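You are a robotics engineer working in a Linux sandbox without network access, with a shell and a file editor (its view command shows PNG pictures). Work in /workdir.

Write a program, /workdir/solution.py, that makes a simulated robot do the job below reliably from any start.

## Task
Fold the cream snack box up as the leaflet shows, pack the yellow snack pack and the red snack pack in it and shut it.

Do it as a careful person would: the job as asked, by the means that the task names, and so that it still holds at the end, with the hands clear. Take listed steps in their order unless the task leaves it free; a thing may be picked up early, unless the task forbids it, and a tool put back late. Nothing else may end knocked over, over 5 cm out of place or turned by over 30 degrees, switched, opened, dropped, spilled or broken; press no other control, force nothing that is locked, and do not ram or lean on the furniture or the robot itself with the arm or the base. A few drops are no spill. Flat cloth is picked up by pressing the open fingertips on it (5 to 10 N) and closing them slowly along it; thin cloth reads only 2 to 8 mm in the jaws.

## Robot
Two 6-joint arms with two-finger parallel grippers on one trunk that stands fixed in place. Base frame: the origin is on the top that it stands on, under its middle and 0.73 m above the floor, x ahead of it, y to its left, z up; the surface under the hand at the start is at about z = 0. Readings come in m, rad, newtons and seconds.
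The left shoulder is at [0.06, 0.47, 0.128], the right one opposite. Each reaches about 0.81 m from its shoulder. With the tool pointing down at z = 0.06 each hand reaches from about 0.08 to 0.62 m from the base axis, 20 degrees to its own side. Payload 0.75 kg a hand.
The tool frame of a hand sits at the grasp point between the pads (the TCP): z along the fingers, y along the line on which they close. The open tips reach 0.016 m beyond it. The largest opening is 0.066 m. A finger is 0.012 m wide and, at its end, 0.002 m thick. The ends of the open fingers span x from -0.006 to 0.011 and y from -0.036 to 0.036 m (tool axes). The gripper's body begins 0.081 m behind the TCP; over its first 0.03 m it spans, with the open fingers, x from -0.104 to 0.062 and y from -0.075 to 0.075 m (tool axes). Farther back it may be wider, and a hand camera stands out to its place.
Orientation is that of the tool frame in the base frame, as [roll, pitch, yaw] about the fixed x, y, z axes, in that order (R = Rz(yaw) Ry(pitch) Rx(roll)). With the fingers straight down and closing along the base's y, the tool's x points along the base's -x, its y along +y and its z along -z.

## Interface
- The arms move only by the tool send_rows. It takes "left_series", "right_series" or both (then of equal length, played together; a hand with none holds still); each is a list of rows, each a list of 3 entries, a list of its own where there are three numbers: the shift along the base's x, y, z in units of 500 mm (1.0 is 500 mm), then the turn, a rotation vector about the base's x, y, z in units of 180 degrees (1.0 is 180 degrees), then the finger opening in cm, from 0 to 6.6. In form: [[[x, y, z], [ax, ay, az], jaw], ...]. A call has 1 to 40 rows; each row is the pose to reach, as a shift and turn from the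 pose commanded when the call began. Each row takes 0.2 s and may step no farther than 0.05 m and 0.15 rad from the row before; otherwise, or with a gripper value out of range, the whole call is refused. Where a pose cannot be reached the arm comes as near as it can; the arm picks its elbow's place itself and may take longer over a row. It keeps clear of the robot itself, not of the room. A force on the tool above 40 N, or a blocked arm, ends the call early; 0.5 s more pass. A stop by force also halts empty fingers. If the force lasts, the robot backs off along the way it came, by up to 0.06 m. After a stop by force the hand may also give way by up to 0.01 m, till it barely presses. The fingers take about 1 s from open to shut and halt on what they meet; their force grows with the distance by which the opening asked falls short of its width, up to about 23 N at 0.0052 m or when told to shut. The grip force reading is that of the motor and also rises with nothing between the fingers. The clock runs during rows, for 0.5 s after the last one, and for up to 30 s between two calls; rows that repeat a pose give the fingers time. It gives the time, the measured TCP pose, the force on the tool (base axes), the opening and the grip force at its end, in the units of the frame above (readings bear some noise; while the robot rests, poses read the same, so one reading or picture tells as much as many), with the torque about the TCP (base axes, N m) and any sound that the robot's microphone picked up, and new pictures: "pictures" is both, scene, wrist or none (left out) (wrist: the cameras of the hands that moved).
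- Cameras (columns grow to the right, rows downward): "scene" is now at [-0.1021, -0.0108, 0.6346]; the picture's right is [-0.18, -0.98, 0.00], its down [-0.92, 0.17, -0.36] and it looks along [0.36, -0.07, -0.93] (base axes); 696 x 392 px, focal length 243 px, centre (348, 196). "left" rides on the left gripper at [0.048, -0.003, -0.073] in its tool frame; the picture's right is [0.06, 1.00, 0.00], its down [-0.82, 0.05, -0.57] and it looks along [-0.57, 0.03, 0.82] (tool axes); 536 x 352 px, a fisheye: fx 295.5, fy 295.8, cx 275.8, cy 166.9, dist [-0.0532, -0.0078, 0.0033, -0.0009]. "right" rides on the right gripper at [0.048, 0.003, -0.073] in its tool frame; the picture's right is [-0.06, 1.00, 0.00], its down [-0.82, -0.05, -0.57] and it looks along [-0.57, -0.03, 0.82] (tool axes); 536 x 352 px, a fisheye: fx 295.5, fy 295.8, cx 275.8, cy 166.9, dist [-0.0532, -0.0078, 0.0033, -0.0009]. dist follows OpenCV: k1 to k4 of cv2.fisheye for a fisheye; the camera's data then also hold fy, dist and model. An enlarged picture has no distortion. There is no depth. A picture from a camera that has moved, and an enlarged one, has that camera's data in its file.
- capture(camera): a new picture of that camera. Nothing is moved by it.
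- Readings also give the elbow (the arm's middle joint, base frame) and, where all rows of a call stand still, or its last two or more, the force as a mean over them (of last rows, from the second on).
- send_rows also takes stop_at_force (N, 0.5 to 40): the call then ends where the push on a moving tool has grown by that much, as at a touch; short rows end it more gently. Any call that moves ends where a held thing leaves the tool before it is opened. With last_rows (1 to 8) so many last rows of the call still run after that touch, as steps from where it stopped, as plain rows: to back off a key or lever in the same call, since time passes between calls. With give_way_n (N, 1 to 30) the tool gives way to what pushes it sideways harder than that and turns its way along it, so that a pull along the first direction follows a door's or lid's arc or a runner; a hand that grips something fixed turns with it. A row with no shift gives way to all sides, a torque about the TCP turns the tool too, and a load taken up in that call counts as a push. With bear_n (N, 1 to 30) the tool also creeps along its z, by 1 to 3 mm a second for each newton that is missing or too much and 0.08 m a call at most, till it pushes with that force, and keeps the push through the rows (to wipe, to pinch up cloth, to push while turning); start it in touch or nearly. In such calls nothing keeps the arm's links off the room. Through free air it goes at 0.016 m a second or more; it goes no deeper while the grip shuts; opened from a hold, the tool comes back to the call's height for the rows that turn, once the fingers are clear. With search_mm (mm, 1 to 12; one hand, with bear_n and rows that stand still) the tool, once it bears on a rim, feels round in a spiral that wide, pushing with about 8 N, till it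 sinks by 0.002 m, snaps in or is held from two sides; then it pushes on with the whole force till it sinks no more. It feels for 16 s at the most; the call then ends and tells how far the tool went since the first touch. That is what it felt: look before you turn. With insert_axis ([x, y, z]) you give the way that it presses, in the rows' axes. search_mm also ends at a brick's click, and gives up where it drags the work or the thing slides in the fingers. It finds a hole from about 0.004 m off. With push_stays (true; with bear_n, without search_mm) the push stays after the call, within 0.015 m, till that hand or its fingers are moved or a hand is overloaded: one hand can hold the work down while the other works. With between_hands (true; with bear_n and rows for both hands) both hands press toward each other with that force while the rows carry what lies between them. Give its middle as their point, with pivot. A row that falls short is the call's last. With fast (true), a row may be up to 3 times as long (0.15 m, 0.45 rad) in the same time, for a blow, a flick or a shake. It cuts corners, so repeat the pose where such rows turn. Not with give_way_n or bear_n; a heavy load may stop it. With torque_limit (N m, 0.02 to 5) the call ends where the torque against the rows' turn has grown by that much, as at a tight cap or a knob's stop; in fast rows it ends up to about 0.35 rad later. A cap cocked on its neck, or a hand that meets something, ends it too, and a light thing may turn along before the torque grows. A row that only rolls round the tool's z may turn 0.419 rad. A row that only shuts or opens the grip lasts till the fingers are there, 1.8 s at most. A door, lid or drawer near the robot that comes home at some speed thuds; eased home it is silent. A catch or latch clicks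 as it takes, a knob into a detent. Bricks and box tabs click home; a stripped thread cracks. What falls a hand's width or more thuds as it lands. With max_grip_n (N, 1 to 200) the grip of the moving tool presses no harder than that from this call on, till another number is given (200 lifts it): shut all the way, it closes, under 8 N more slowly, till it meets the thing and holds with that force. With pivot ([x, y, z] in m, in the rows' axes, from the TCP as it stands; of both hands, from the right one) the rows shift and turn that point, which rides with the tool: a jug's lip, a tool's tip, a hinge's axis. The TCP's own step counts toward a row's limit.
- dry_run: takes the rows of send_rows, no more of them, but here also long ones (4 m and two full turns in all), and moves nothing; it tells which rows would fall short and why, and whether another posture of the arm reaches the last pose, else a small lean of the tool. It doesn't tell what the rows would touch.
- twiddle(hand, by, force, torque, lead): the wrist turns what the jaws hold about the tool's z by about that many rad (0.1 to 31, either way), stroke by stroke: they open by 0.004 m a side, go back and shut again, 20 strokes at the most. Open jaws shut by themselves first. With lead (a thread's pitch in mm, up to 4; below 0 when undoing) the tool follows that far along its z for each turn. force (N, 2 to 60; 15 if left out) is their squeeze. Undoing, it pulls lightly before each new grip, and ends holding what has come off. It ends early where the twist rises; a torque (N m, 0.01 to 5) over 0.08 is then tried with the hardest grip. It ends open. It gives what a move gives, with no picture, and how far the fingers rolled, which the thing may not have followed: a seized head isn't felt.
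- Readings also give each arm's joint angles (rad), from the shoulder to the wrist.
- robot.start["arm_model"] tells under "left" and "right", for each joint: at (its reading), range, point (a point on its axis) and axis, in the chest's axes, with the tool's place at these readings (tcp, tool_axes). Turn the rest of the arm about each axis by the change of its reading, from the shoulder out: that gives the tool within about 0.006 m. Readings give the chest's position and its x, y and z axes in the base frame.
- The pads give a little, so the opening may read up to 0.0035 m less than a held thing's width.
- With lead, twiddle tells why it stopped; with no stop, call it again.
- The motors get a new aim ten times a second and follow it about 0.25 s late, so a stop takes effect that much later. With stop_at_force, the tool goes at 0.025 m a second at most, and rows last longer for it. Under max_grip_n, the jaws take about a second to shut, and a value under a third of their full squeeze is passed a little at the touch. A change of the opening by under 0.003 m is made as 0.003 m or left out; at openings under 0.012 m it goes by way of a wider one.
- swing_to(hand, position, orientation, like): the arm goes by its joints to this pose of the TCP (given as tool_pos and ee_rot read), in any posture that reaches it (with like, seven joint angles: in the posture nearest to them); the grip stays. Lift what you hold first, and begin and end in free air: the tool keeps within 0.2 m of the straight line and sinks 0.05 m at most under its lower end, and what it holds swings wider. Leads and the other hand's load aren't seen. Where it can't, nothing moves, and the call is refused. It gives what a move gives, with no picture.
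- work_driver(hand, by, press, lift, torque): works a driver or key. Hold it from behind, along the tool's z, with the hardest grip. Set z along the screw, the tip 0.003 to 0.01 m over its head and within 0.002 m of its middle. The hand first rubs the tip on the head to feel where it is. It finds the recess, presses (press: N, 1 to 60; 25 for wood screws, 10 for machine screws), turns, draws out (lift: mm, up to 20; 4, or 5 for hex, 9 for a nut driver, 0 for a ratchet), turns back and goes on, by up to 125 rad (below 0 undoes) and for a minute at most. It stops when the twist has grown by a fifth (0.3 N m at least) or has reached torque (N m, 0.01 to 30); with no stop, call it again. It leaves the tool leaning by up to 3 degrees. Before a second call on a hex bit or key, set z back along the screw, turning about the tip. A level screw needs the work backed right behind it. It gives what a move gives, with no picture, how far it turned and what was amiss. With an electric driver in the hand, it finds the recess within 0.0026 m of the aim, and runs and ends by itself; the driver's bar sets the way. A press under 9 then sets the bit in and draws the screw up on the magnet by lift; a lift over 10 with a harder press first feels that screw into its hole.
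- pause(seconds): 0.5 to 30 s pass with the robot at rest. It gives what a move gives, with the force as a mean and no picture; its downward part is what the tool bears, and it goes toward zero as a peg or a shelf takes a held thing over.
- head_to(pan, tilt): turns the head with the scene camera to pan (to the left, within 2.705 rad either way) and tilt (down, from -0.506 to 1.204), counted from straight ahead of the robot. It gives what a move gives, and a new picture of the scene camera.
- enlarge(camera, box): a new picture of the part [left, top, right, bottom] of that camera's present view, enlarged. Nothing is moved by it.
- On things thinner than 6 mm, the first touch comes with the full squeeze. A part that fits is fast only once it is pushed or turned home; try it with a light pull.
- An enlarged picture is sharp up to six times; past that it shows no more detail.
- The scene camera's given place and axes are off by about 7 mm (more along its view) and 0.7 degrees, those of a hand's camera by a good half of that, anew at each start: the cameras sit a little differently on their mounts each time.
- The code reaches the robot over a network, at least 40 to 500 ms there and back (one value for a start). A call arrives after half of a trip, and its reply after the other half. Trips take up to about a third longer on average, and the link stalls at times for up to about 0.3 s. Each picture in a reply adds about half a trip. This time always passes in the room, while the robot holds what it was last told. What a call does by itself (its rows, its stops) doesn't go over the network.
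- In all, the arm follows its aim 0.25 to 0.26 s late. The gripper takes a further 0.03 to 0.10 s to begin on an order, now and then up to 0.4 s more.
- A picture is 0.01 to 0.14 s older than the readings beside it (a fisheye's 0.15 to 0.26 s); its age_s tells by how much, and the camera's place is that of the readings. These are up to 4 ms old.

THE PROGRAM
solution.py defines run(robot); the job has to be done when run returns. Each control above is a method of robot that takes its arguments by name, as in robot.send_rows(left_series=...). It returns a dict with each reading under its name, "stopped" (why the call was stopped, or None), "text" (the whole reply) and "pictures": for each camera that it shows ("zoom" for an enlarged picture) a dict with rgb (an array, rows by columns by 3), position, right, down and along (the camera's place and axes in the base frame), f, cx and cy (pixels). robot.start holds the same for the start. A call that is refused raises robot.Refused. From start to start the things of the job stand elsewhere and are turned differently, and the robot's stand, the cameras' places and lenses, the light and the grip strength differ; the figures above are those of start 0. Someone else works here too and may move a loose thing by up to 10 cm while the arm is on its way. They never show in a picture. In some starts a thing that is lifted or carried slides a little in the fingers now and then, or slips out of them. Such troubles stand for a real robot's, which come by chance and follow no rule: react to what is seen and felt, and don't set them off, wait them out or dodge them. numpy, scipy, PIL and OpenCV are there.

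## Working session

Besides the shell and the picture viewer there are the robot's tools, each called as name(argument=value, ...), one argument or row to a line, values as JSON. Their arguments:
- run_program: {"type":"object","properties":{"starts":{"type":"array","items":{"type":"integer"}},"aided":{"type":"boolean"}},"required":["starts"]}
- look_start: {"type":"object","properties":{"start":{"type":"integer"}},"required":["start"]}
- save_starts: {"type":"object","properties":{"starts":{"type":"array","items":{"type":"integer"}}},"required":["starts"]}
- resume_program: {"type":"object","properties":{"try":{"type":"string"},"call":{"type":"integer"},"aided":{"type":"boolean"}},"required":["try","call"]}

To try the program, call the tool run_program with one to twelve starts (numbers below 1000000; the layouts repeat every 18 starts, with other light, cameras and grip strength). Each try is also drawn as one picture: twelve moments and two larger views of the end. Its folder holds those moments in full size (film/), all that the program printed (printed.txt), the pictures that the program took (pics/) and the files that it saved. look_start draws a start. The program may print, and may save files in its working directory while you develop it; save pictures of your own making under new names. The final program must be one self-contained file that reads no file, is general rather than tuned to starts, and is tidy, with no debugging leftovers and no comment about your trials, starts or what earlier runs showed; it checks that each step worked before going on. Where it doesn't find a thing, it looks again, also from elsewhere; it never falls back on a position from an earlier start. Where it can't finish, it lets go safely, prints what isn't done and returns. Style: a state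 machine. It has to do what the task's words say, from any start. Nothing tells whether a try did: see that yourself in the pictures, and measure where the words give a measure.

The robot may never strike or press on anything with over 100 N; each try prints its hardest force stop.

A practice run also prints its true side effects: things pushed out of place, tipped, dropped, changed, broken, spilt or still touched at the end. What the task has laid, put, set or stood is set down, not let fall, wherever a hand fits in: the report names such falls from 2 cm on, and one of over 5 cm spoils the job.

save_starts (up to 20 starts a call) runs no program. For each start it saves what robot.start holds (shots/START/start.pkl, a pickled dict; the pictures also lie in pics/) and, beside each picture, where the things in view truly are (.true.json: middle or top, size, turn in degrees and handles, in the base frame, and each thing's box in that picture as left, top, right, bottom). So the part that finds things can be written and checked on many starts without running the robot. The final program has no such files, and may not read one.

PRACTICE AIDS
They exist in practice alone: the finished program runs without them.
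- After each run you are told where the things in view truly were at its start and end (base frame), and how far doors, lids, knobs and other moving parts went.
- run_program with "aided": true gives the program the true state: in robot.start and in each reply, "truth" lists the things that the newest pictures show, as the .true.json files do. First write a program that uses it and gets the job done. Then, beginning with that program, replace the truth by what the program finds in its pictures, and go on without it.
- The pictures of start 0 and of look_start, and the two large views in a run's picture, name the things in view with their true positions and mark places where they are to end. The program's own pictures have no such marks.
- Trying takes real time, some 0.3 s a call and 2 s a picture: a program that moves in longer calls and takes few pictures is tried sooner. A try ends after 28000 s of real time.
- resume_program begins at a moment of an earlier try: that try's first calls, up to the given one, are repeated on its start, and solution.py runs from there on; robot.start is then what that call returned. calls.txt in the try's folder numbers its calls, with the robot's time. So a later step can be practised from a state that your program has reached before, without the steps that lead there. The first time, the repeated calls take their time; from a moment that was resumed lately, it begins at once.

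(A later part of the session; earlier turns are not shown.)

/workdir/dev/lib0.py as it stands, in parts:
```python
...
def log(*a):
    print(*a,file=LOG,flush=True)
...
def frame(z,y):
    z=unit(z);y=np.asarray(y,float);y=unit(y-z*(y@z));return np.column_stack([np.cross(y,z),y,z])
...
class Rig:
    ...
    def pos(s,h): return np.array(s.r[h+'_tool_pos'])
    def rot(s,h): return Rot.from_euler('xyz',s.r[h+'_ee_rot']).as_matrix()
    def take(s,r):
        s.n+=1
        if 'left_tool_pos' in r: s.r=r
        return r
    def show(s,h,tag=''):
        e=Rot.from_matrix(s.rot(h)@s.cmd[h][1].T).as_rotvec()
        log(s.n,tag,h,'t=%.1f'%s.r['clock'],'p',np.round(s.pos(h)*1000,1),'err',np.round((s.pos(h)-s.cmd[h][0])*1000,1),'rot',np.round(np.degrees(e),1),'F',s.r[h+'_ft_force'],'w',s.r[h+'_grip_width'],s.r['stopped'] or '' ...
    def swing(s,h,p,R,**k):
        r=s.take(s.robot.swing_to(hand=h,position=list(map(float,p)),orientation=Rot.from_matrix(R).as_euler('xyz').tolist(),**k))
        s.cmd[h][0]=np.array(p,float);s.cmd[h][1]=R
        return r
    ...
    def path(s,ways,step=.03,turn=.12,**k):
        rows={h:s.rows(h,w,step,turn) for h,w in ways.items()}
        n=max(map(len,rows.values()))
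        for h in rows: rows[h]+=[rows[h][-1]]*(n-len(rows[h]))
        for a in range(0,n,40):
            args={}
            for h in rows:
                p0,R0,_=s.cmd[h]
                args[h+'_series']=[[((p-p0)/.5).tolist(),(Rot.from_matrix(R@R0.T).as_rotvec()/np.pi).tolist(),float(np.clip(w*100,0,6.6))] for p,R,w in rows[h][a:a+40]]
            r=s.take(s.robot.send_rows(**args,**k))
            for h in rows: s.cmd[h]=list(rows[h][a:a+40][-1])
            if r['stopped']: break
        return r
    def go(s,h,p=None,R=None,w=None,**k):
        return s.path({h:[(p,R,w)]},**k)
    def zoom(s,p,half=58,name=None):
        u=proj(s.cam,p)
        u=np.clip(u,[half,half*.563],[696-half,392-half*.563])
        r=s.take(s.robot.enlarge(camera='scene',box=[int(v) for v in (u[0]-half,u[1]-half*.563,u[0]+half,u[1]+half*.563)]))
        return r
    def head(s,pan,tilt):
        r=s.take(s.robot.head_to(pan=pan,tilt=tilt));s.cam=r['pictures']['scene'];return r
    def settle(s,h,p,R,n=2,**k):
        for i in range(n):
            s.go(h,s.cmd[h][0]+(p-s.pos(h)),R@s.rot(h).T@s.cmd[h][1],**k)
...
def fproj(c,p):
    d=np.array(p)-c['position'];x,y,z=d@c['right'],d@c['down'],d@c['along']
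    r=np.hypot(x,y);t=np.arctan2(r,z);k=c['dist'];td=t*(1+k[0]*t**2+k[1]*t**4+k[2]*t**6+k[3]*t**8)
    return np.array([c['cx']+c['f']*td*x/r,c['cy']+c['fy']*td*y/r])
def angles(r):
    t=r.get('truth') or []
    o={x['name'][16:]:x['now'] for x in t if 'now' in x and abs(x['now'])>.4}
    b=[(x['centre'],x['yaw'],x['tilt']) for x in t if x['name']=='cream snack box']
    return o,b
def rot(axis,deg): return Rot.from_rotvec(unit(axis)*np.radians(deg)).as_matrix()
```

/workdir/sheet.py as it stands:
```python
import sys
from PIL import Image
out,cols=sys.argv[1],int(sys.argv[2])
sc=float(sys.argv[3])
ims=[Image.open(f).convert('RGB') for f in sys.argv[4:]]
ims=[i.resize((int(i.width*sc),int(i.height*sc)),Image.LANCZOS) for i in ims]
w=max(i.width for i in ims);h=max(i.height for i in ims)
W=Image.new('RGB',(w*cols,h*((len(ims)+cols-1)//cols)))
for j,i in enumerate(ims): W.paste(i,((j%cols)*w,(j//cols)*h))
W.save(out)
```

```bash
cd /workdir; cat >> dev/lib0.py <<'E'
SH={'left':np.array([.06,.47,.128]),'right':np.array([.06,-.47,.128])}
SG={'left':np.array([-1,1,1,-1,1,-1]),'right':np.array([1,1,1,1,1,1])}
def Rz(a): return np.array([[np.cos(a),-np.sin(a),0],[np.sin(a),np.cos(a),0],[0,0,1]])
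def Ry(a): return np.array([[np.cos(a),0,np.sin(a)],[0,1,0],[-np.sin(a),0,np.cos(a)]])
def fk(h,q):
    q=np.array(q)*SG[h]
    A=Rz(q[0])@Ry(q[1]);e=SH[h]+A@[.05955,0,.3];B=A@Ry(q[2]);w=e+B@[0,0,.3]
    R=B@Rz(q[3])@Ry(q[4])@Rz(q[5]);return w+R@[0,0,.2],R
def ik(h,p,R):
    w=p-R[:,2]*.2-SH[h];a=np.arctan2(w[1],w[0]);r=np.hypot(w[0],w[1]);d=np.linalg.norm(w)
    L=np.hypot(.05955,.3);off=np.arctan2(.05955,.3)
    c=(d*d-L*L-.09)/(2*L*.3)
    if abs(c)>1: return None
    e=np.arccos(c);s=np.arctan2(r,w[2])-np.arctan2(.3*np.sin(e),L+.3*np.cos(e))-off;e+=off
    M=(Rz(a)@Ry(s+e)).T@R
    return np.array([a,s,e,np.arctan2(M[1,2],M[0,2]),np.arccos(np.clip(M[2,2],-1,1)),np.arctan2(M[2,1],-M[2,0])])*SG[h]
def joints(r,h): return np.array(r[h+'_joint angles'])[[0,1,3,4,5,6]]
E
cd dev; python3 -c "
exec(open('lib0.py').read())
d=pickle.load(open('../shots/0/start.pkl','rb'))
for h in SH:
    q=joints(d,h);p,R=fk(h,q);print(p,d[h+'_tool_pos'],ik(h,p,R),q)
for a in (0,20,25,40): print(ik('right',np.array([.25,-.17,.02]),rot([0,1,0],-a)@frame([0,0,-1],[1,0,0])),ik('right',np.array([.25,-.17,.02]),rot([0,1,0],-a)@frame([0,0,-1],[-1,0,0])))
"; cd ..
cat > dev/e3.py <<'E'
def run(robot):
    g=Rig(robot)
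    g.head(0,1.2)
    RL=frame([0,-1,-.35],[1,0,0])
    if RL[2,0]<0: RL=frame([0,-1,-.35],[-1,0,0])
    g.go('left',[.27,.1,.25])
    g.swing('left',[.26,.03,.10],RL)
    R=rot([0,1,0],2)@frame([0,0,-1],[-1,0,0])
    g.go('right',[.254,-.17,.15]);g.go('right',R=R,w=.058)
    p=np.array([.2535,-.17,.03])
    g.go('right',p);g.settle('right',p,R);g.show('right')
    c=g.take(robot.capture(camera='left'))['pictures']['left']
    u=fproj(c,[.254,-.17,.025]);box=[int(v) for v in (u[0]-75,u[1]-45,u[0]+65,u[1]+45)]
    def look(tag):
        g.show('right',tag)
        r=g.take(robot.enlarge(camera='left',box=box));log('     ',angles(r))
    look('over')
    for i in range(12):
        g.go('right',g.cmd['right'][0]+[0,0,-.003])
        if g.r['right_ft_force'][2]>12: break
    look('down')
    g.path({'right':[(None,None,0)]*2},max_grip_n=10)
    look('shut')
    w=g.r['right_grip_width']
    p0,R0,_=g.cmd['right']
    piv=p0+R0@[0,w/2,.016]
    for aa in ((5,10,15),(20,25,30),(35,40,45)):
        g.path({'right':[(piv+rot([0,1,0],-a)@(p0-piv),rot([0,1,0],-a)@R0,0) for a in aa]})
        look(aa[-1])
    g.go('right',w=.066);g.go('right',g.cmd['right'][0]+[0,0,.05])
    look('rel')
    g.take(robot.pause(seconds=20));look('wait')
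E
cat dev/lib0.py dev/e3.py > solution.py
```

```text
[0.2869 0.0234 0.256 ] [0.2875, 0.0239, 0.2566] [1.1   0.698 0.401 0.002 2.066 1.091] [1.1   0.698 0.401 0.002 2.066 1.091]
[ 0.3227 -0.2675  0.2991] [0.3224, -0.2674, 0.2998] [ 0.658 -0.052  1.393 -0.002  1.822  0.656] [ 0.658 -0.052  1.393 -0.002  1.822  0.656]
[1.0062 0.2135 2.0369 0.     0.8911 2.577 ] [ 1.0062  0.2135  2.0369  0.      0.8911 -0.5646]
[ 1.1857  0.1593  2.1721 -0.4915  0.7364  3.1119] [ 1.1857  0.1593  2.1721 -0.4915  0.7364 -0.0297]
[ 1.2327  0.1615  2.2001 -0.638   0.7335 -3.0082] [ 1.2327  0.1615  2.2001 -0.638   0.7335  0.1333]
[ 1.3688  0.2099  2.2652 -1.0369  0.8205 -2.5463] [ 1.3688  0.2099  2.2652 -1.0369  0.8205  0.5953]
```

run_program(
  starts=[6],
  aided=true,
)

```text
start 6: the program crashed; ended at 13 s after 10 calls; force stops 0; side effects: none; picture: runs/008_start6/film.png
truly, at the start (base frame, m): cream snack box middle [0.135, -0.14, 0.002], turned -180.0 degrees; yellow snack pack middle [0.164, 0.227, 0.02], turned -94.0 degrees; cream snack box inside top [0.135, -0.142, 0.003], turned -180.0 degrees; red snack pack middle [0.16, 0.133, 0.02], turned -90.0 degrees; box leaflet middle [0.461, -0.215, 0.133], turned -86.0 degrees; cream snack box left side middle [0.255, -0.139, 0.002], turned to 0.0 degrees (shut 90.0, open 0.0); cream snack box left back ear middle [0.255, -0.251, 0.002], turned to 0.0 degrees (shut 90.0, open 0.0); cream snack box left front ear middle [0.254, -0.027, 0.002], turned to -0.0 degrees (shut 90.0, open 0.0); small board middle [0.162, 0.18, 0.005], turned -92.0 degrees; cream snack box back wall middle [0.135, -0.252, 0.002], turned to -0.0 degrees (shut 90.0, open 0.0); cream snack box front wall middle [0.135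, -0.028, 0.002], turned to -0.0 degrees (shut 90.0, open 0.0); cream snack box inner wall middle [0.134, 0.03, 0.002], turned to -0.0 degrees (shut 90.0, open 0.0); cream snack box left lid wing middle [0.245, -0.362, 0.002], turned to 0.0 degrees (shut 90.0, open 0.0); cream snack box wall top middle [0.135, 0.001, 0.002], turned to -0.0 degrees (shut 90.0, open 0.0); cream snack box lid middle [0.136, -0.359, 0.002], turned to 0.0 degrees (shut 90.0, open 0.0); cream snack box right side middle [0.015, -0.14, 0.002], turned to 0.0 degrees (shut 90.0, open 0.0)
truly, at the end (base frame, m): cream snack box middle [0.135, -0.14, 0.002], turned -180.0 degrees; yellow snack pack middle [0.164, 0.227, 0.02], turned -94.0 degrees; cream snack box inside top [0.135, -0.142, 0.003], turned -180.0 degrees; red snack pack middle [0.16, 0.133, 0.02], turned -90.0 degrees; cream snack box left side middle [0.255, -0.139, 0.002], turned to 0.0 degrees (shut 90.0, open 0.0); cream snack box left back ear middle [0.255, -0.251, 0.002], turned to 0.0 degrees (shut 90.0, open 0.0); cream snack box left front ear middle [0.254, -0.027, 0.002], turned to -0.0 degrees (shut 90.0, open 0.0); cream snack box inner wall middle [0.134, 0.03, 0.002], turned to -0.0 degrees (shut 90.0, open 0.0); cream snack box wall top middle [0.135, 0.001, 0.002], turned to -0.0 degrees (shut 90.0, open 0.0); cream snack box back wall middle [0.135, -0.252, 0.002], turned to -0.0 degrees (shut 90.0, open 0.0); cream snack box front wall middle [0.135, -0.028, 0.002], turned to -0.0 degrees (shut 90.0, open 0.0); small board middle [0.162, 0.18, 0.005], turned -92.0 degrees; cream snack box left lid wing middle [0.245, -0.362, 0.002], turned to 0.0 degrees (shut 90.0, open 0.0); box leaflet middle [0.461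, -0.215, 0.133], turned -86.0 degrees; cream snack box lid middle [0.136, -0.359, 0.002], turned to 0.0 degrees (shut 90.0, open 0.0); cream snack box right side middle [0.015, -0.14, 0.002], turned to 0.0 degrees (shut 90.0, open 0.0)
truly, parts that move: cream snack box left side turns from 90 (shut) to 0 (open) degrees: 0 at the start, 0 to 0 on the way, 0 at the end; cream snack box left back ear turns from 90 (shut) to 0 (open) degrees: 0 at the start, 0 to 0 on the way, 0 at the end; cream snack box left front ear turns from 90 (shut) to 0 (open) degrees: -0 at the start, -0 to -0 on the way, -0 at the end; cream snack box back wall turns from 90 (shut) to 0 (open) degrees: -0 at the start, -0 to -0 on the way, -0 at the end; cream snack box front wall turns from 90 (shut) to 0 (open) degrees: -0 at the start, -0 to -0 on the way, -0 at the end; cream snack box inner wall turns from 90 (shut) to 0 (open) degrees: -0 at the start, -0 to -0 on the way, -0 at the end; cream snack box left lid wing turns from 90 (shut) to 0 (open) degrees: 0 at the start, 0 to 0 on the way, 0 at the end; cream snack box wall top turns from 90 (shut) to 0 (open) degrees: -0 at the start, -0 to -0 on the way, -0 at the end
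Traceback (most recent call last):
  File "solution.py", line 114, in run
    look('over')
    ~~~~^^^^^^^^
  File "solution.py", line 113, in look
    r=g.take(robot.enlarge(camera='left',box=box));log('     ',angles(r))
             ~~~~~~~~~~~~~^^^^^^^^^^^^^^^^^^^^^^^
Refused: -13 is not a number from 0 to 352
```

```bash
cd /workdir; R=$(ls -d runs/* | tail -1); cut -c1-250 $R/log.txt;  python3 sheet.py pics/a.png 4 .6 $(ls $R/pics/*zoom.png ) 
```

```text
8  right t=13.2 p [ 252.8 -170.6   28.7] err [ 0.2 -2.7  4.9] rot [ 0.3  1.5 -0.1] F [0.5, -0.3, 1.1] w 0.057 
9 over right t=13.2 p [ 252.8 -170.6   28.7] err [ 0.2 -2.7  4.9] rot [ 0.3  1.5 -0.1] F [0.5, -0.3, 1.1] w 0.057 ls: cannot access 'runs/008_start6/pics/*zoom.png': No such file or directory
Traceback (most recent call last):
  File "/workdir/sheet.py", line 7, in <module>
    w=max(i.width for i in ims);h=max(i.height for i in ims)
ValueError: max() iterable argument is empty
```

View /workdir/pics/a.png

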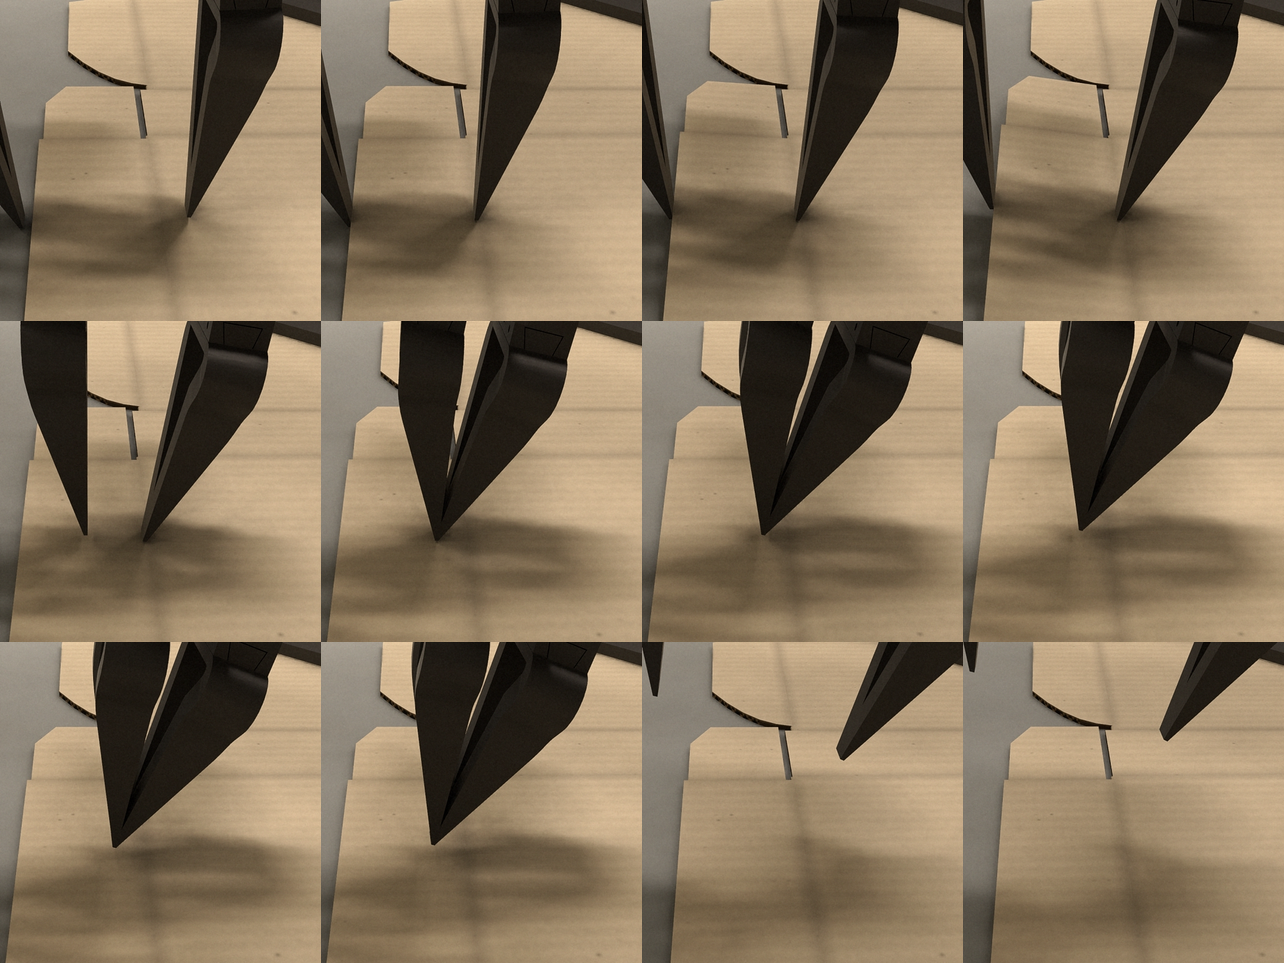

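```bash
cd /workdir; python3 - <<'E'
s=open('dev/e3.py').read()
s=s.replace("""RL=frame([0,-1,-.35],[1,0,0])
    if RL[2,0]<0: RL=frame([0,-1,-.35],[-1,0,0])""","""RL=frame([0,-1,-1.1],[1,0,0])""")
s=s.replace("g.swing('left',[.26,.03,.10],RL)","g.go('left',R=RL);g.go('left',[.255,-.03,.05])")
s=s.replace("box=[int(v) for v in (u[0]-75,u[1]-45,u[0]+65,u[1]+45)]","box=[int(v) for v in (u[0]-75,u[1]-50,u[0]+75,u[1]+50)];log(box)")
open('dev/e3.py','w').write(s)
E
cat dev/lib0.py dev/e3.py > solution.py; cat > last.sh <<'E'
#!/bin/bash
# usage: last.sh cols scale [glob]
cd /workdir; R=$(ls -d runs/* | sort -V | tail -1); cut -c1-${W:-220} $R/log.txt | tail -${N:-60}; rm -f pics/a.png; python3 sheet.py pics/a.png ${1:-4} ${2:-.6} $(ls $R/pics/${3:-*zoom.png} | tail -${M:-24})
E
chmod +x last.sh
```

```text
(no output)
```

run_program(
  starts=[6],
  aided=true,
)

```text
start 6: the program ran to its end; ended at 51 s after 30 calls; force stops 1, the hardest at 47 N; side effects: none; picture: runs/009_start6/film.png
truly, at the start (base frame, m): cream snack box middle [0.135, -0.14, 0.002], turned -180.0 degrees; yellow snack pack middle [0.164, 0.227, 0.02], turned -94.0 degrees; cream snack box inside top [0.135, -0.142, 0.003], turned -180.0 degrees; red snack pack middle [0.16, 0.133, 0.02], turned -90.0 degrees; box leaflet middle [0.461, -0.215, 0.133], turned -86.0 degrees; cream snack box left side middle [0.255, -0.139, 0.002], turned to 0.0 degrees (shut 90.0, open 0.0); cream snack box left back ear middle [0.255, -0.251, 0.002], turned to 0.0 degrees (shut 90.0, open 0.0); cream snack box left front ear middle [0.254, -0.027, 0.002], turned to -0.0 degrees (shut 90.0, open 0.0); small board middle [0.162, 0.18, 0.005], turned -92.0 degrees; cream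 snack box back wall middle [0.135, -0.252, 0.002], turned to -0.0 degrees (shut 90.0, open 0.0); cream snack box front wall middle [0.135, -0.028, 0.002], turned to -0.0 degrees (shut 90.0, open 0.0); cream snack box inner wall middle [0.134, 0.03, 0.002], turned to -0.0 degrees (shut 90.0, open 0.0); cream snack box left lid wing middle [0.245, -0.362, 0.002], turned to 0.0 degrees (shut 90.0, open 0.0); cream snack box wall top middle [0.135, 0.001, 0.002], turned to -0.0 degrees (shut 90.0, open 0.0); cream snack box lid middle [0.136, -0.359, 0.002], turned to 0.0 degrees (shut 90.0, open 0.0); cream snack box right side middle [0.015, -0.14, 0.002], turned to 0.0 degrees (shut 90.0, open 0.0)
truly, at the end (base frame, m): cream snack box middle [0.105, -0.144, 0.002], turned -179.0 degrees; yellow snack pack middle [0.164, 0.227, 0.02], turned -94.0 degrees; cream snack box inside top [0.105, -0.146, 0.003], turned -179.0 degrees; red snack pack middle [0.16, 0.133, 0.02], turned -90.0 degrees; cream snack box left front ear middle [0.223, -0.03, 0.002], turned to 0.4 degrees (shut 90.0, open 0.0); cream snack box left side middle [0.224, -0.143, 0.002], turned to -0.0 degrees (shut 90.0, open 0.0); cream snack box left back ear middle [0.225, -0.255, 0.002], turned to 1.2 degrees (shut 90.0, open 0.0); cream snack box front wall middle [0.103, -0.032, 0.002], turned to 0.5 degrees (shut 90.0, open 0.0); cream snack box wall top middle [0.103, -0.003, 0.002], turned to 0.0 degrees (shut 90.0, open 0.0); cream snack box inner wall middle [0.103, 0.025, 0.002], turned to 0.0 degrees (shut 90.0, open 0.0); cream snack box back wall middle [0.106, -0.257, 0.002], turned to -0.2 degrees (shut 90.0, open 0.0); box leaflet middle [0.461, -0.215, 0.133], turned -86.0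 degrees; cream snack box left lid wing middle [0.217, -0.366, 0.002], turned to 0.1 degrees (shut 90.0, open 0.0); small board middle [0.162, 0.18, 0.005], turned -92.0 degrees; cream snack box lid middle [0.107, -0.364, 0.002], turned to 0.2 degrees (shut 90.0, open 0.0); cream snack box right front ear middle [-0.016, -0.033, 0.002], turned to 0.5 degrees (shut 90.0, open 0.0)
truly, parts that move: cream snack box left side turns from 90 (shut) to 0 (open) degrees: 0 at the start, -0.1 to 0 on the way, -0 at the end; cream snack box left back ear turns from 90 (shut) to 0 (open) degrees: 0 at the start, 0 to 1.3 on the way, 1.2 at the end; cream snack box left front ear turns from 90 (shut) to 0 (open) degrees: -0 at the start, -0 to 0.4 on the way, 0.4 at the end; cream snack box back wall turns from 90 (shut) to 0 (open) degrees: -0 at the start, -0.2 to 0.1 on the way, -0.2 at the end; cream snack box front wall turns from 90 (shut) to 0 (open) degrees: -0 at the start, -0 to 0.5 on the way, 0.5 at the end; cream snack box inner wall turns from 90 (shut) to 0 (open) degrees: -0 at the start, -0 to -0 on the way, 0 at the end; cream snack box left lid wing turns from 90 (shut) to 0 (open) degrees: 0 at the start, 0 to 0.1 on the way, 0.1 at the end; cream snack box wall top turns from 90 (shut) to 0 (open) degrees: -0 at the start, -0 to -0 on the way, 0 at the end
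```

```bash
cd /workdir; ./last.sh 4 .55
```

```text
9  right t=16.2 p [ 253.4 -171.4   27.2] err [ 0.4 -1.6  4.6] rot [0.2 1.7 0.2] F [0.6, 0.5, 0.6] w 0.057 
[196, 124, 346, 224]
10 over right t=16.2 p [ 253.4 -171.4   27.2] err [ 0.4 -1.6  4.6] rot [0.2 1.7 0.2] F [0.6, 0.5, 0.6] w 0.057 
      ({}, [([0.135, -0.14, 0.002], -180.0, 0)])
16 down right t=20.1 p [ 253.7 -170.4   18.5] err [ 0.7 -0.6 10.9] rot [0.8 1.2 0.1] F [-2.4, -3.0, 13.0] w 0.0564 
      ({}, [([0.135, -0.139, 0.002], -180.0, 0)])
18 shut right t=24.3 p [ 258.5 -170.8   17.9] err [ 5.5 -1.  10.3] rot [ 1.1  0.5 -0.4] F [2.8, 0.4, 8.6] w 0.0 
      ({}, [([0.119, -0.14, 0.002], -179.0, 0)])
20 15 right t=25.6 p [ 258.3 -170.7   17.8] err [ 9.4 -0.9 10.7] rot [ 0.9  0.6 -0.3] F [4.9, 0.4, 9.6] w 0.0 
      ({}, [([0.119, -0.14, 0.002], -179.0, 0)])
22 30 right t=26.9 p [ 254.  -168.3   19.2] err [ 9.   1.5 13.7] rot [1.3 0.2 0.2] F [4.2, 0.3, 10.6] w 0.0 
      ({}, [([0.114, -0.14, 0.002], -179.0, 0)])
24 45 right t=28.3 p [ 251.8 -164.1   21.3] err [10.2  5.7 18.3] rot [ 1.4 -0.1  0.6] F [4.3, 2.7, 15.6] w 0.0 
      ({}, [([0.114, -0.141, 0.002], -179.0, 0)])
27 rel right t=30.6 p [ 265.  -168.9   79.4] err [23.4  0.9 26.4] rot [ 1.  -3.2  0.1] F [0.1, -0.2, -1.5] w 0.066 
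      ({'left back ear': 1.2, 'front wall': 0.5, 'right front ear': 0.5}, [([0.105, -0.144, 0.002], -179.0, 0)])
29 wait right t=51.2 p [ 265.2 -166.3   83.1] err [23.6  3.5 30.1] rot [ 1.5 -3.2  0. ] F [0.2, 0.4, -0.9] w 0.066 
      ({'left back ear': 1.2, 'front wall': 0.5, 'right front ear': 0.5}, [([0.105, -0.144, 0.002], -179.0, 0)])
```

View /workdir/pics/a.png

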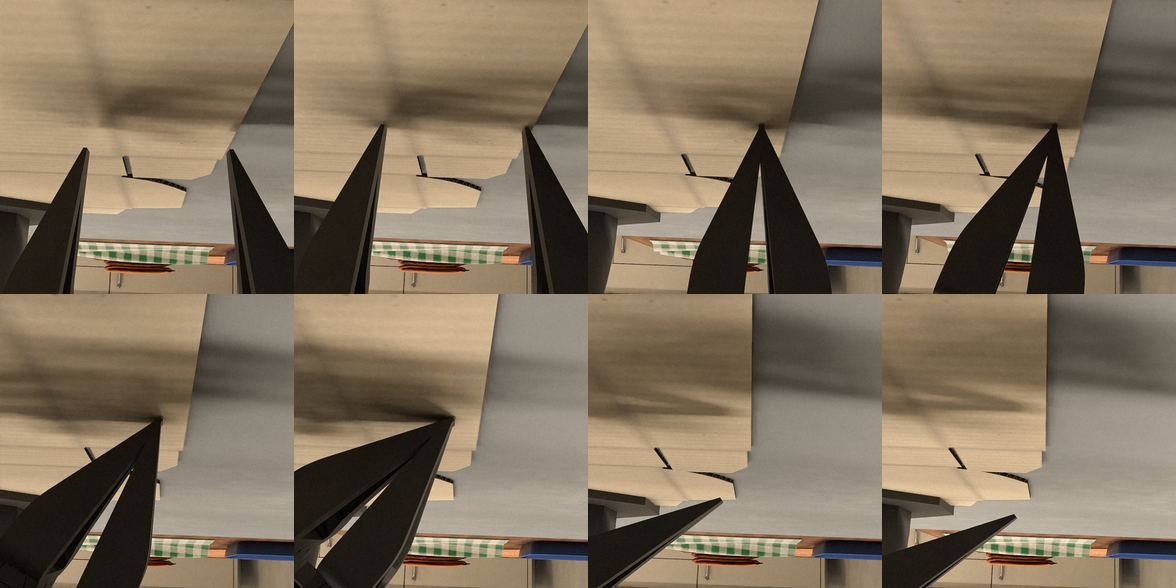

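```bash
cd /workdir
cat > dev/e4.py <<'E'
def run(robot):
    g=Rig(robot)
    g.head(0,1.2)
    rng=np.random.default_rng(1)
    data=[]
    for h,o in (('right','left'),('left','right')):
        sg=1 if h=='left' else -1
        g.go(o,[.25,-sg*.3,.3]);g.go(o,[.3,-sg*.45,.3],frame([0,0,-1],[0,1,0]))
        n=0
        while n<28:
            p=np.array([rng.uniform(.08,.26),rng.uniform(-.28,-.02) if h=='right' else rng.uniform(-.2,.0),rng.uniform(.06,.13)])
            d=p-SH[h];az=np.arctan2(d[1],d[0])+rng.uniform(-1.7,1.7)
            a=rng.uniform(0,2*np.pi)
            R=rot([np.cos(a),np.sin(a),0],rng.uniform(0,45))@Rz(az)@frame([0,0,-1],[0,1,0])
            q=ik(h,p,R)
            if q is None or q[2]<.5 or q[2]>2.6 or abs(q[3])>1.6 or not .3<q[4]<2.0 or abs(q[5])>2.4: continue
            pts=p+np.array([[0,.075,-.09],[0,-.075,-.09],[-.104,0,-.12],[0,0,-.2],[.06,0,-.07]])@R.T
            if pts[:,0].max()>.34 or np.hypot(pts[:,0],pts[:,1]).min()<.12 or pts[:,2].min()<.06: continue
            cam=p+R@[.048,0,-.073];v=R@[-.57,0,.82]
            if v[2]>-.55: continue
            hit=cam-v*cam[2]/v[2]
            if abs(hit[0]-.135)>.12 or not -.35<hit[1]<.03: continue
            n+=1
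            up=g.cmd[h][0]*[1,1,0]+[0,0,.16]
            g.path({h:[(up,None,.066),(p*[1,1,0]+[0,0,.16],R,None),(p+rng.uniform(-.02,.02,3),None,None),(p,None,None),(p,None,None),(p,None,None)]},step=.045,turn=.14)
            g.show(h)
            r=g.take(robot.capture(camera=h))
            data.append(dict(h=h,r=g.r,pic=r['pictures'][h],cmd=g.cmd[h],keys=list(r)))
        g.go(h,g.cmd[h][0]*[1,1,0]+[0,0,.25])
    pickle.dump(data,open('data.pkl','wb'))
E
cat dev/lib0.py dev/e4.py > solution.py
```

```text
(no output)
```

run_program(
  starts=[6,24],
)

```text
start 6: the program ran to its end; ended at 91 s after 119 calls; force stops 0; side effects: none; picture: runs/010_start6/film.png
truly, at the start (base frame, m): cream snack box middle [0.135, -0.14, 0.002], turned -180.0 degrees; yellow snack pack middle [0.164, 0.227, 0.02], turned -94.0 degrees; cream snack box inside top [0.135, -0.142, 0.003], turned -180.0 degrees; red snack pack middle [0.16, 0.133, 0.02], turned -90.0 degrees; box leaflet middle [0.461, -0.215, 0.133], turned -86.0 degrees; cream snack box left side middle [0.255, -0.139, 0.002], turned to 0.0 degrees (shut 90.0, open 0.0); cream snack box left back ear middle [0.255, -0.251, 0.002], turned to 0.0 degrees (shut 90.0, open 0.0); cream snack box left front ear middle [0.254, -0.027, 0.002], turned to -0.0 degrees (shut 90.0, open 0.0); small board middle [0.162, 0.18, 0.005], turned -92.0 degrees; cream snack box back wall middle [0.135, -0.252, 0.002], turned to -0.0 degrees (shut 90.0, open 0.0); cream snack box front wall middle [0.135, -0.028, 0.002], turned to -0.0 degrees (shut 90.0, open 0.0); cream snack box inner wall middle [0.134, 0.03, 0.002], turned to -0.0 degrees (shut 90.0, open 0.0); cream snack box left lid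 wing middle [0.245, -0.362, 0.002], turned to 0.0 degrees (shut 90.0, open 0.0); cream snack box wall top middle [0.135, 0.001, 0.002], turned to -0.0 degrees (shut 90.0, open 0.0); cream snack box lid middle [0.136, -0.359, 0.002], turned to 0.0 degrees (shut 90.0, open 0.0); cream snack box right side middle [0.015, -0.14, 0.002], turned to 0.0 degrees (shut 90.0, open 0.0)
truly, at the end (base frame, m): cream snack box middle [0.135, -0.14, 0.002], turned -180.0 degrees; yellow snack pack middle [0.164, 0.227, 0.02], turned -94.0 degrees; cream snack box inside top [0.135, -0.142, 0.003], turned -180.0 degrees; red snack pack middle [0.16, 0.133, 0.02], turned -90.0 degrees; cream snack box front wall middle [0.135, -0.028, 0.002], turned to -0.0 degrees (shut 90.0, open 0.0); cream snack box left side middle [0.255, -0.139, 0.002], turned to 0.0 degrees (shut 90.0, open 0.0); cream snack box wall top middle [0.135, 0.001, 0.002], turned to -0.0 degrees (shut 90.0, open 0.0); cream snack box left front ear middle [0.254, -0.027, 0.002], turned to -0.0 degrees (shut 90.0, open 0.0); cream snack box inner wall middle [0.134, 0.03, 0.002], turned to -0.0 degrees (shut 90.0, open 0.0); cream snack box right side middle [0.015, -0.14, 0.002], turned to 0.0 degrees (shut 90.0, open 0.0); cream snack box back wall middle [0.135, -0.252, 0.002], turned to -0.0 degrees (shut 90.0, open 0.0); cream snack box right front ear middle [0.015, -0.028, 0.002], turned to -0.0 degrees (shut 90.0, open 0.0); cream snack box left back ear middle [0.255, -0.251, 0.002], turned to 0.0 degrees (shut 90.0, open 0.0); cream snack box right back ear middle [0.016, -0.252, 0.002], turned to 0.0 degrees (shut 90.0, open 0.0); cream snack box lid middle [0.136, -0.359, 0.002], turned to 0.0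 degrees (shut 90.0, open 0.0); cream snack box left lid wing middle [0.245, -0.362, 0.002], turned to 0.0 degrees (shut 90.0, open 0.0)
truly, parts that move: cream snack box left side turns from 90 (shut) to 0 (open) degrees: 0 at the start, 0 to 0 on the way, 0 at the end; cream snack box left back ear turns from 90 (shut) to 0 (open) degrees: 0 at the start, 0 to 0 on the way, 0 at the end; cream snack box left front ear turns from 90 (shut) to 0 (open) degrees: -0 at the start, -0 to -0 on the way, -0 at the end; cream snack box back wall turns from 90 (shut) to 0 (open) degrees: -0 at the start, -0 to -0 on the way, -0 at the end; cream snack box front wall turns from 90 (shut) to 0 (open) degrees: -0 at the start, -0 to -0 on the way, -0 at the end; cream snack box inner wall turns from 90 (shut) to 0 (open) degrees: -0 at the start, -0 to -0 on the way, -0 at the end; cream snack box left lid wing turns from 90 (shut) to 0 (open) degrees: 0 at the start, 0 to 0 on the way, 0 at the end; cream snack box wall top turns from 90 (shut) to 0 (open) degrees: -0 at the start, -0 to -0 on the way, -0 at the end

start 24: the program ran to its end; ended at 139 s after 119 calls; force stops 0; side effects: none; picture: runs/010_start24/film.png
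truly, at the start (base frame, m): cream snack box middle [0.135, -0.14, 0.002], turned -180.0 degrees; yellow snack pack middle [0.164, 0.227, 0.02], turned -94.0 degrees; cream snack box inside top [0.135, -0.142, 0.003], turned -180.0 degrees; red snack pack middle [0.16, 0.133, 0.02], turned -90.0 degrees; box leaflet middle [0.461, -0.215, 0.133], turned -86.0 degrees; cream snack box left side middle [0.255, -0.139, 0.002], turned to 0.0 degrees (shut 90.0, open 0.0); cream snack box left back ear middle [0.255, -0.251, 0.002], turned to 0.0 degrees (shut 90.0, open 0.0); cream snack box left front ear middle [0.254, -0.027, 0.002], turned to -0.0 degrees (shut 90.0, open 0.0); cream snack box back wall middle [0.135, -0.252, 0.002], turned to -0.0 degrees (shut 90.0, open 0.0); small board middle [0.162, 0.18, 0.005], turned -92.0 degrees; cream snack box front wall middle [0.135, -0.028, 0.002], turned to -0.0 degrees (shut 90.0, open 0.0); cream snack box left lid wing middle [0.245, -0.362, 0.002], turned to 0.0 degrees (shut 90.0, open 0.0); cream snack box wall top middle [0.135, 0.001, 0.002], turned to -0.0 degrees (shut 90.0, open 0.0); cream snack box inner wall middle [0.134, 0.03, 0.002], turned to -0.0 degrees (shut 90.0, open 0.0); cream snack box lid middle [0.136, -0.359, 0.002], turned to 0.0 degrees (shut 90.0, open 0.0); cream snack box right side middle [0.015, -0.14, 0.002], turned to 0.0 degrees (shut 90.0, open 0.0)
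truly, at the end (base frame, m): cream snack box middle [0.135, -0.14, 0.002], turned -180.0 degrees; yellow snack pack middle [0.164, 0.227, 0.02], turned -94.0 degrees; cream snack box inside top [0.135, -0.142, 0.003], turned -180.0 degrees; red snack pack middle [0.16, 0.133, 0.02], turned -90.0 degrees; cream snack box front wall middle [0.135, -0.028, 0.002], turned to -0.0 degrees (shut 90.0, open 0.0); cream snack box left side middle [0.255, -0.139, 0.002], turned to 0.0 degrees (shut 90.0, open 0.0); cream snack box wall top middle [0.135, 0.001, 0.002], turned to -0.0 degrees (shut 90.0, open 0.0); cream snack box left front ear middle [0.254, -0.027, 0.002], turned to -0.0 degrees (shut 90.0, open 0.0); cream snack box inner wall middle [0.134, 0.03, 0.002], turned to -0.0 degrees (shut 90.0, open 0.0); cream snack box right side middle [0.015, -0.14, 0.002], turned to 0.0 degrees (shut 90.0, open 0.0); cream snack box back wall middle [0.135, -0.252, 0.002], turned to -0.0 degrees (shut 90.0, open 0.0); cream snack box right front ear middle [0.015, -0.028, 0.002], turned to -0.0 degrees (shut 90.0, open 0.0); cream snack box left back ear middle [0.255, -0.251, 0.002], turned to 0.0 degrees (shut 90.0, open 0.0); cream snack box right back ear middle [0.016, -0.252, 0.002], turned to 0.0 degrees (shut 90.0, open 0.0); cream snack box lid middle [0.136, -0.359, 0.002], turned to 0.0 degrees (shut 90.0, open 0.0); cream snack box left lid wing middle [0.245, -0.362, 0.002], turned to 0.0 degrees (shut 90.0, open 0.0)
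truly, parts that move: cream snack box left side turns from 90 (shut) to 0 (open) degrees: 0 at the start, 0 to 0 on the way, 0 at the end; cream snack box left back ear turns from 90 (shut) to 0 (open) degrees: 0 at the start, 0 to 0 on the way, 0 at the end; cream snack box left front ear turns from 90 (shut) to 0 (open) degrees: -0 at the start, -0 to -0 on the way, -0 at the end; cream snack box back wall turns from 90 (shut) to 0 (open) degrees: -0 at the start, -0 to -0 on the way, -0 at the end; cream snack box front wall turns from 90 (shut) to 0 (open) degrees: -0 at the start, -0 to -0 on the way, -0 at the end; cream snack box left lid wing turns from 90 (shut) to 0 (open) degrees: 0 at the start, 0 to 0 on the way, 0 at the end; cream snack box wall top turns from 90 (shut) to 0 (open) degrees: -0 at the start, -0 to -0 on the way, -0 at the end; cream snack box inner wall turns from 90 (shut) to 0 (open) degrees: -0 at the start, -0 to -0 on the way, -0 at the end
```

```bash
cd /workdir; N=12 M=12 ./last.sh 4 .6 '0[2-9]*_right.png'
```

```text
95  left t=118.9 p [ 152.3 -116.   181.3] err [-72.5 -46.8  78.6] rot [-14.1  -1.2 -27.3] F [0.1, 1.0, -0.2] w 0.066 
97  left t=120.5 p [ 152.  -115.8  181.9] err [-95.7 -73.7 107.9] rot [-4.1 16.6 14.8] F [-0.9, -0.6, -1.0] w 0.066 
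99  left t=122.1 p [ 151.9 -115.1  182.8] err [-43.9 -48.5  63. ] rot [-10.8   4.2  11.2] F [0.8, 0.0, -1.0] w 0.066 
101  left t=123.8 p [ 151.7 -114.2  184.8] err [-85.  -43.4  88.2] rot [  0.7  -9.  -46.9] F [-0.1, -1.0, -1.3] w 0.066 
103  left t=125.4 p [ 151.7 -114.   185.3] err [-33.7 -61.6 101.8] rot [-11.4  -7.6  27.5] F [0.6, -0.4, -0.9] w 0.066 
105  left t=127.2 p [ 151.3 -113.4  188.3] err [-91.8 -98.9  77.9] rot [  1.5  -6.4 -24.7] F [-0.7, -0.8, -1.5] w 0.066 
107  left t=128.8 p [ 151.2 -112.2  189.8] err [-24.9 -85.1 124.8] rot [ -22.9   -9.4 -101. ] F [-0.9, -1.9, -1.2] w 0.066 
109  left t=130.4 p [ 151.2 -112.   190.3] err [-39.1 -55.  124.4] rot [-16.5   2.8  15. ] F [0.4, -1.3, -1.2] w 0.066 
111  left t=132.1 p [ 150.9 -110.8  192.2] err [ -9.8 -76.6 123.1] rot [ -20.7  -61.  -128.1] F [0.3, -0.9, -1.1] w 0.066 
113  left t=133.7 p [ 150.8 -110.6  194. ] err [-11.4 -98.6 123.3] rot [ -41.7  -43.4 -136.5] F [-0.4, -1.0, 0.4] w 0.066 
115  left t=135.3 p [ 150.7 -109.4  194.8] err [-43.1 -95.5  80.3] rot [-14.4 -10.8 -56.6] F [0.3, -0.4, -1.2] w 0.066 
117  left t=137.0 p [ 150.4 -108.2  198. ] err [-53.  -30.  123.4] rot [ -2.8  -0.8 -37. ] F [0.4, -0.6, -1.7] w 0.066 
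```

View /workdir/pics/a.png

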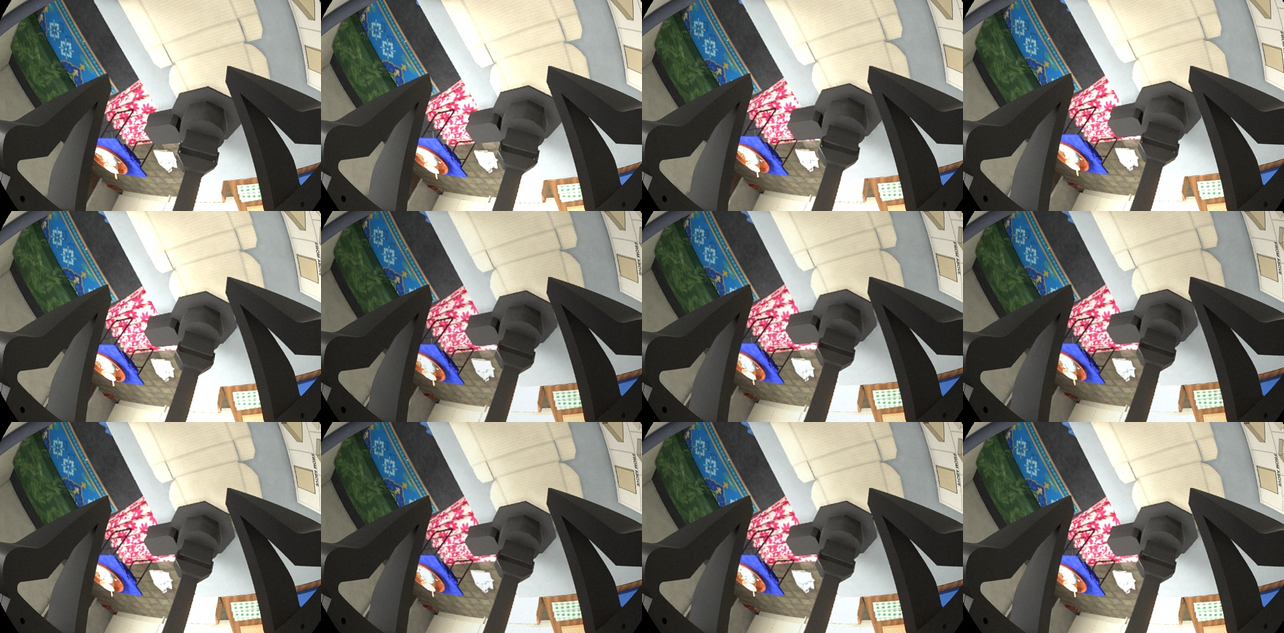

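```bash
cd /workdir; for r in 6 24; do grep -n 'stop' runs/010_start$r/log.txt | head -3 | cut -c1-420; done; sed -n '1,3p;29,31p' runs/010_start24/log.txt | cut -c1-150; python3 -c "
import pickle
d=pickle.load(open('runs/010_start24/data.pkl','rb'))
for i in (0,1,2,28,29): print([l for l in d[i]['r']['text'].split('\n') if not l.startswith(('left_','right_','chest','head'))])
print(d[0]['keys'])
"
```

```text
4  right t=9.9 p [ 117.6 -210.7  115.6] err [1.  1.1 3.1] rot [ 0.3  0.3 -0.1] F [0.3, 2.4, 0.1] w 0.066 
6  right t=14.7 p [ 131.5 -239.4  133.7] err [ 1.7 -1.2  5.8] rot [ 0.3  0.8 -0.4] F [0.7, 0.5, 0.6] w 0.066 
8  right t=18.7 p [ 186.6 -210.8  125.2] err [-0.1  1.6  6.4] rot [ 0.7  0.8 -0.5] F [0.1, 0.5, 0.6] w 0.066 
63  left t=80.5 p [242.5 -15.4 114.2] err [ 2.6  3.4 -9.1] rot [ 2.3  2.1 -0.4] F [1.3, -3.5, -0.4] w 0.066 
65  left t=83.5 p [ 166.4 -104.1  122.4] err [-0.9  1.6  1.4] rot [ 1.5  1.4 -0.3] F [-0.2, 0.0, 1.2] w 0.066 
67  left t=87.4 p [211.6 -98.1 111.3] err [ 1.   5.1 -3.8] rot [ 1.1  1.8 -0.4] F [-1.4, 5.6, -0.8] w 0.066 
['clock: 9.9', "right joints allow a turn about the tool's z of: [2.269, -3.84]"]
['clock: 14.7', "right joints allow a turn about the tool's z of: [3.665, -2.269]"]
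['clock: 18.7', "right joints allow a turn about the tool's z of: [2.793, -3.142]"]
['clock: 80.5', "left joints allow a turn about the tool's z of: [1.396, -4.538]"]
['clock: 83.5', "left joints allow a turn about the tool's z of: [1.571, -4.363]"]
['stopped', 'text', 'taken', 'pictures']
```

```bash
cd /workdir; for r in 6 24; do python3 -c "
import pickle,numpy as np
d=pickle.load(open('runs/010_start$r/data.pkl','rb'))
k=0
for i,x in enumerate(d):
    h=x['h'];e=np.array(x['r'][h+'_tool_pos'])-x['cmd'][0]
    ex=[l for l in x['r']['text'].split('\n') if not l.startswith(('left_','right_','chest','head','clock')) and 'allow a turn' not in l]
    if ex and k<3 or i in (27,55): k+=1;print(i,h,np.round(e*1000),x['r'][h+'_joint angles'],ex, x['r']['stopped'])
"; done
```

```text
5 right [ 29. -49.  87.] [1.042, -0.077, 0.0, 1.913, 0.241, 1.443, 3.053] ['right hand out of reach, approached as far as the arm can: row 13 (row 13: joint 6 at its end (1 is at the shoulder); short by 0.005 m and 0.122 rad)'] None
6 right [ -15. -124.   66.] [1.044, -0.077, 0.0, 1.859, 0.239, 1.508, 3.063] ['right hand out of reach, approached as far as the arm can: row 1 (row 1: joint 6 at its end (1 is at the shoulder); short by 0.022 m and 0.017 rad)'] None
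7 right [36. 12. 99.] [1.035, -0.084, 0.0, 1.792, 0.243, 1.585, 3.061] ['right hand out of reach, approached as far as the arm can: row 2 (row 2: joint 6 at its end (1 is at the shoulder); short by 0.026 m and 0.017 rad)'] None
27 right [-21.  -1. 295.] [0.939, 0.012, 0.0, 1.059, 0.319, 2.194, 3.061] ['right hand out of reach, approached as far as the arm can: row 1 (row 1: joint 5, 6 at its end (1 is at the shoulder); short by 0.034 m and 0.0 rad)'] None
55 left [-51. -27. 120.] [1.382, 0.922, 0.0, 0.208, 0.087, 1.829, -1.147] ['left hand out of reach, approached as far as the arm can: row 1 (row 1: the arm is stretched; short by 0.02 m and 0.0 rad)'] None
5 right [ 30. -49.  89.] [1.038, -0.075, 0.0, 1.904, 0.241, 1.454, 3.049] ['right hand out of reach, approached as far as the arm can: row 13 (row 13: joint 6 at its end (1 is at the shoulder); short by 0.005 m and 0.105 rad)'] None
6 right [ -14. -124.   68.] [1.04, -0.073, 0.0, 1.85, 0.239, 1.518, 3.061] ['right hand out of reach, approached as far as the arm can: row 1 (row 1: joint 6 at its end (1 is at the shoulder); short by 0.023 m and 0.017 rad)'] None
7 right [36. 13. 90.] [1.035, -0.077, 0.0, 1.817, 0.244, 1.557, 3.061] ['right hand out of reach, approached as far as the arm can: row 1 (row 1: joint 6 at its end (1 is at the shoulder); short by 0.013 m and 0.0 rad)'] None
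27 right [-20.  -0. 294.] [0.934, 0.016, 0.0, 1.058, 0.323, 2.194, 3.061] ['right hand out of reach, approached as far as the arm can: row 1 (row 1: joint 5, 6 at its end (1 is at the shoulder); short by 0.034 m and 0.0 rad)'] None
55 left [-53. -30. 123.] [1.386, 0.916, 0.0, 0.208, 0.087, 1.815, -1.164] ['left hand out of reach, approached as far as the arm can: row 1 (row 1: the arm is stretched; short by 0.021 m and 0.0 rad)'] None
```

```bash
cd /workdir; python3 - <<'E'
s=open('dev/lib0.py').read()
s=s.replace("""            if r['stopped']: break
""","""            if r['stopped'] or 'out of reach' in r['text']:
                log('!!',r['stopped'],[l for l in r['text'].split('\\n') if 'out of reach' in l])
                for h in rows: s.cmd[h][:2]=s.pos(h),s.rot(h)
                break
""")
s=s.replace("""    def zoom(s""","""    def jways(s,h,p0,R0,p,R):
        a,b=ik(h,p0,R0),ik(h,p,R);n=int(np.abs(a-b).max()/.1)+1
        return [fk(h,a+(b-a)*(i+1)/n)+(None,) for i in range(n)]
    def zoom(s""")
open('dev/lib0.py','w').write(s)
s=open('dev/e4.py').read()
s=s.replace("""            n+=1
""","""            q=ik(h,p*[1,1,0]+[0,0,.16],R)
            if q is None or q[2]<.4 or q[4]>2.1 or abs(q[5])>2.6: continue
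            n+=1
""")
s=s.replace("(p*[1,1,0]+[0,0,.16],R,None),(p+rng.uniform(-.02,.02,3),None,None)","*g.jways(h,up,g.cmd[h][1],p*[1,1,0]+[0,0,.16],R),(p+rng.uniform(-.008,.008,3),None,None)")
s=s.replace("g.go(h,g.cmd[h][0]*[1,1,0]+[0,0,.25])","g.go(h,g.cmd[h][0]*[1,1,0]+[0,0,.16])")
s=s.replace("g.go(o,[.25,-sg*.3,.3]);g.go(o,[.3,-sg*.45,.3],frame([0,0,-1],[0,1,0]))","g.swing(o,[.2,-sg*.25,.25],frame([0,0,-1],[0,1,0]));g.go(o,[.3,-sg*.45,.3]);g.swing(h,[.2,sg*.15,.16],frame([0,0,-1],[0,1,0]))")
open('dev/e4.py','w').write(s)
E
cat dev/lib0.py dev/e4.py > solution.py
```

```text
(no output)
```

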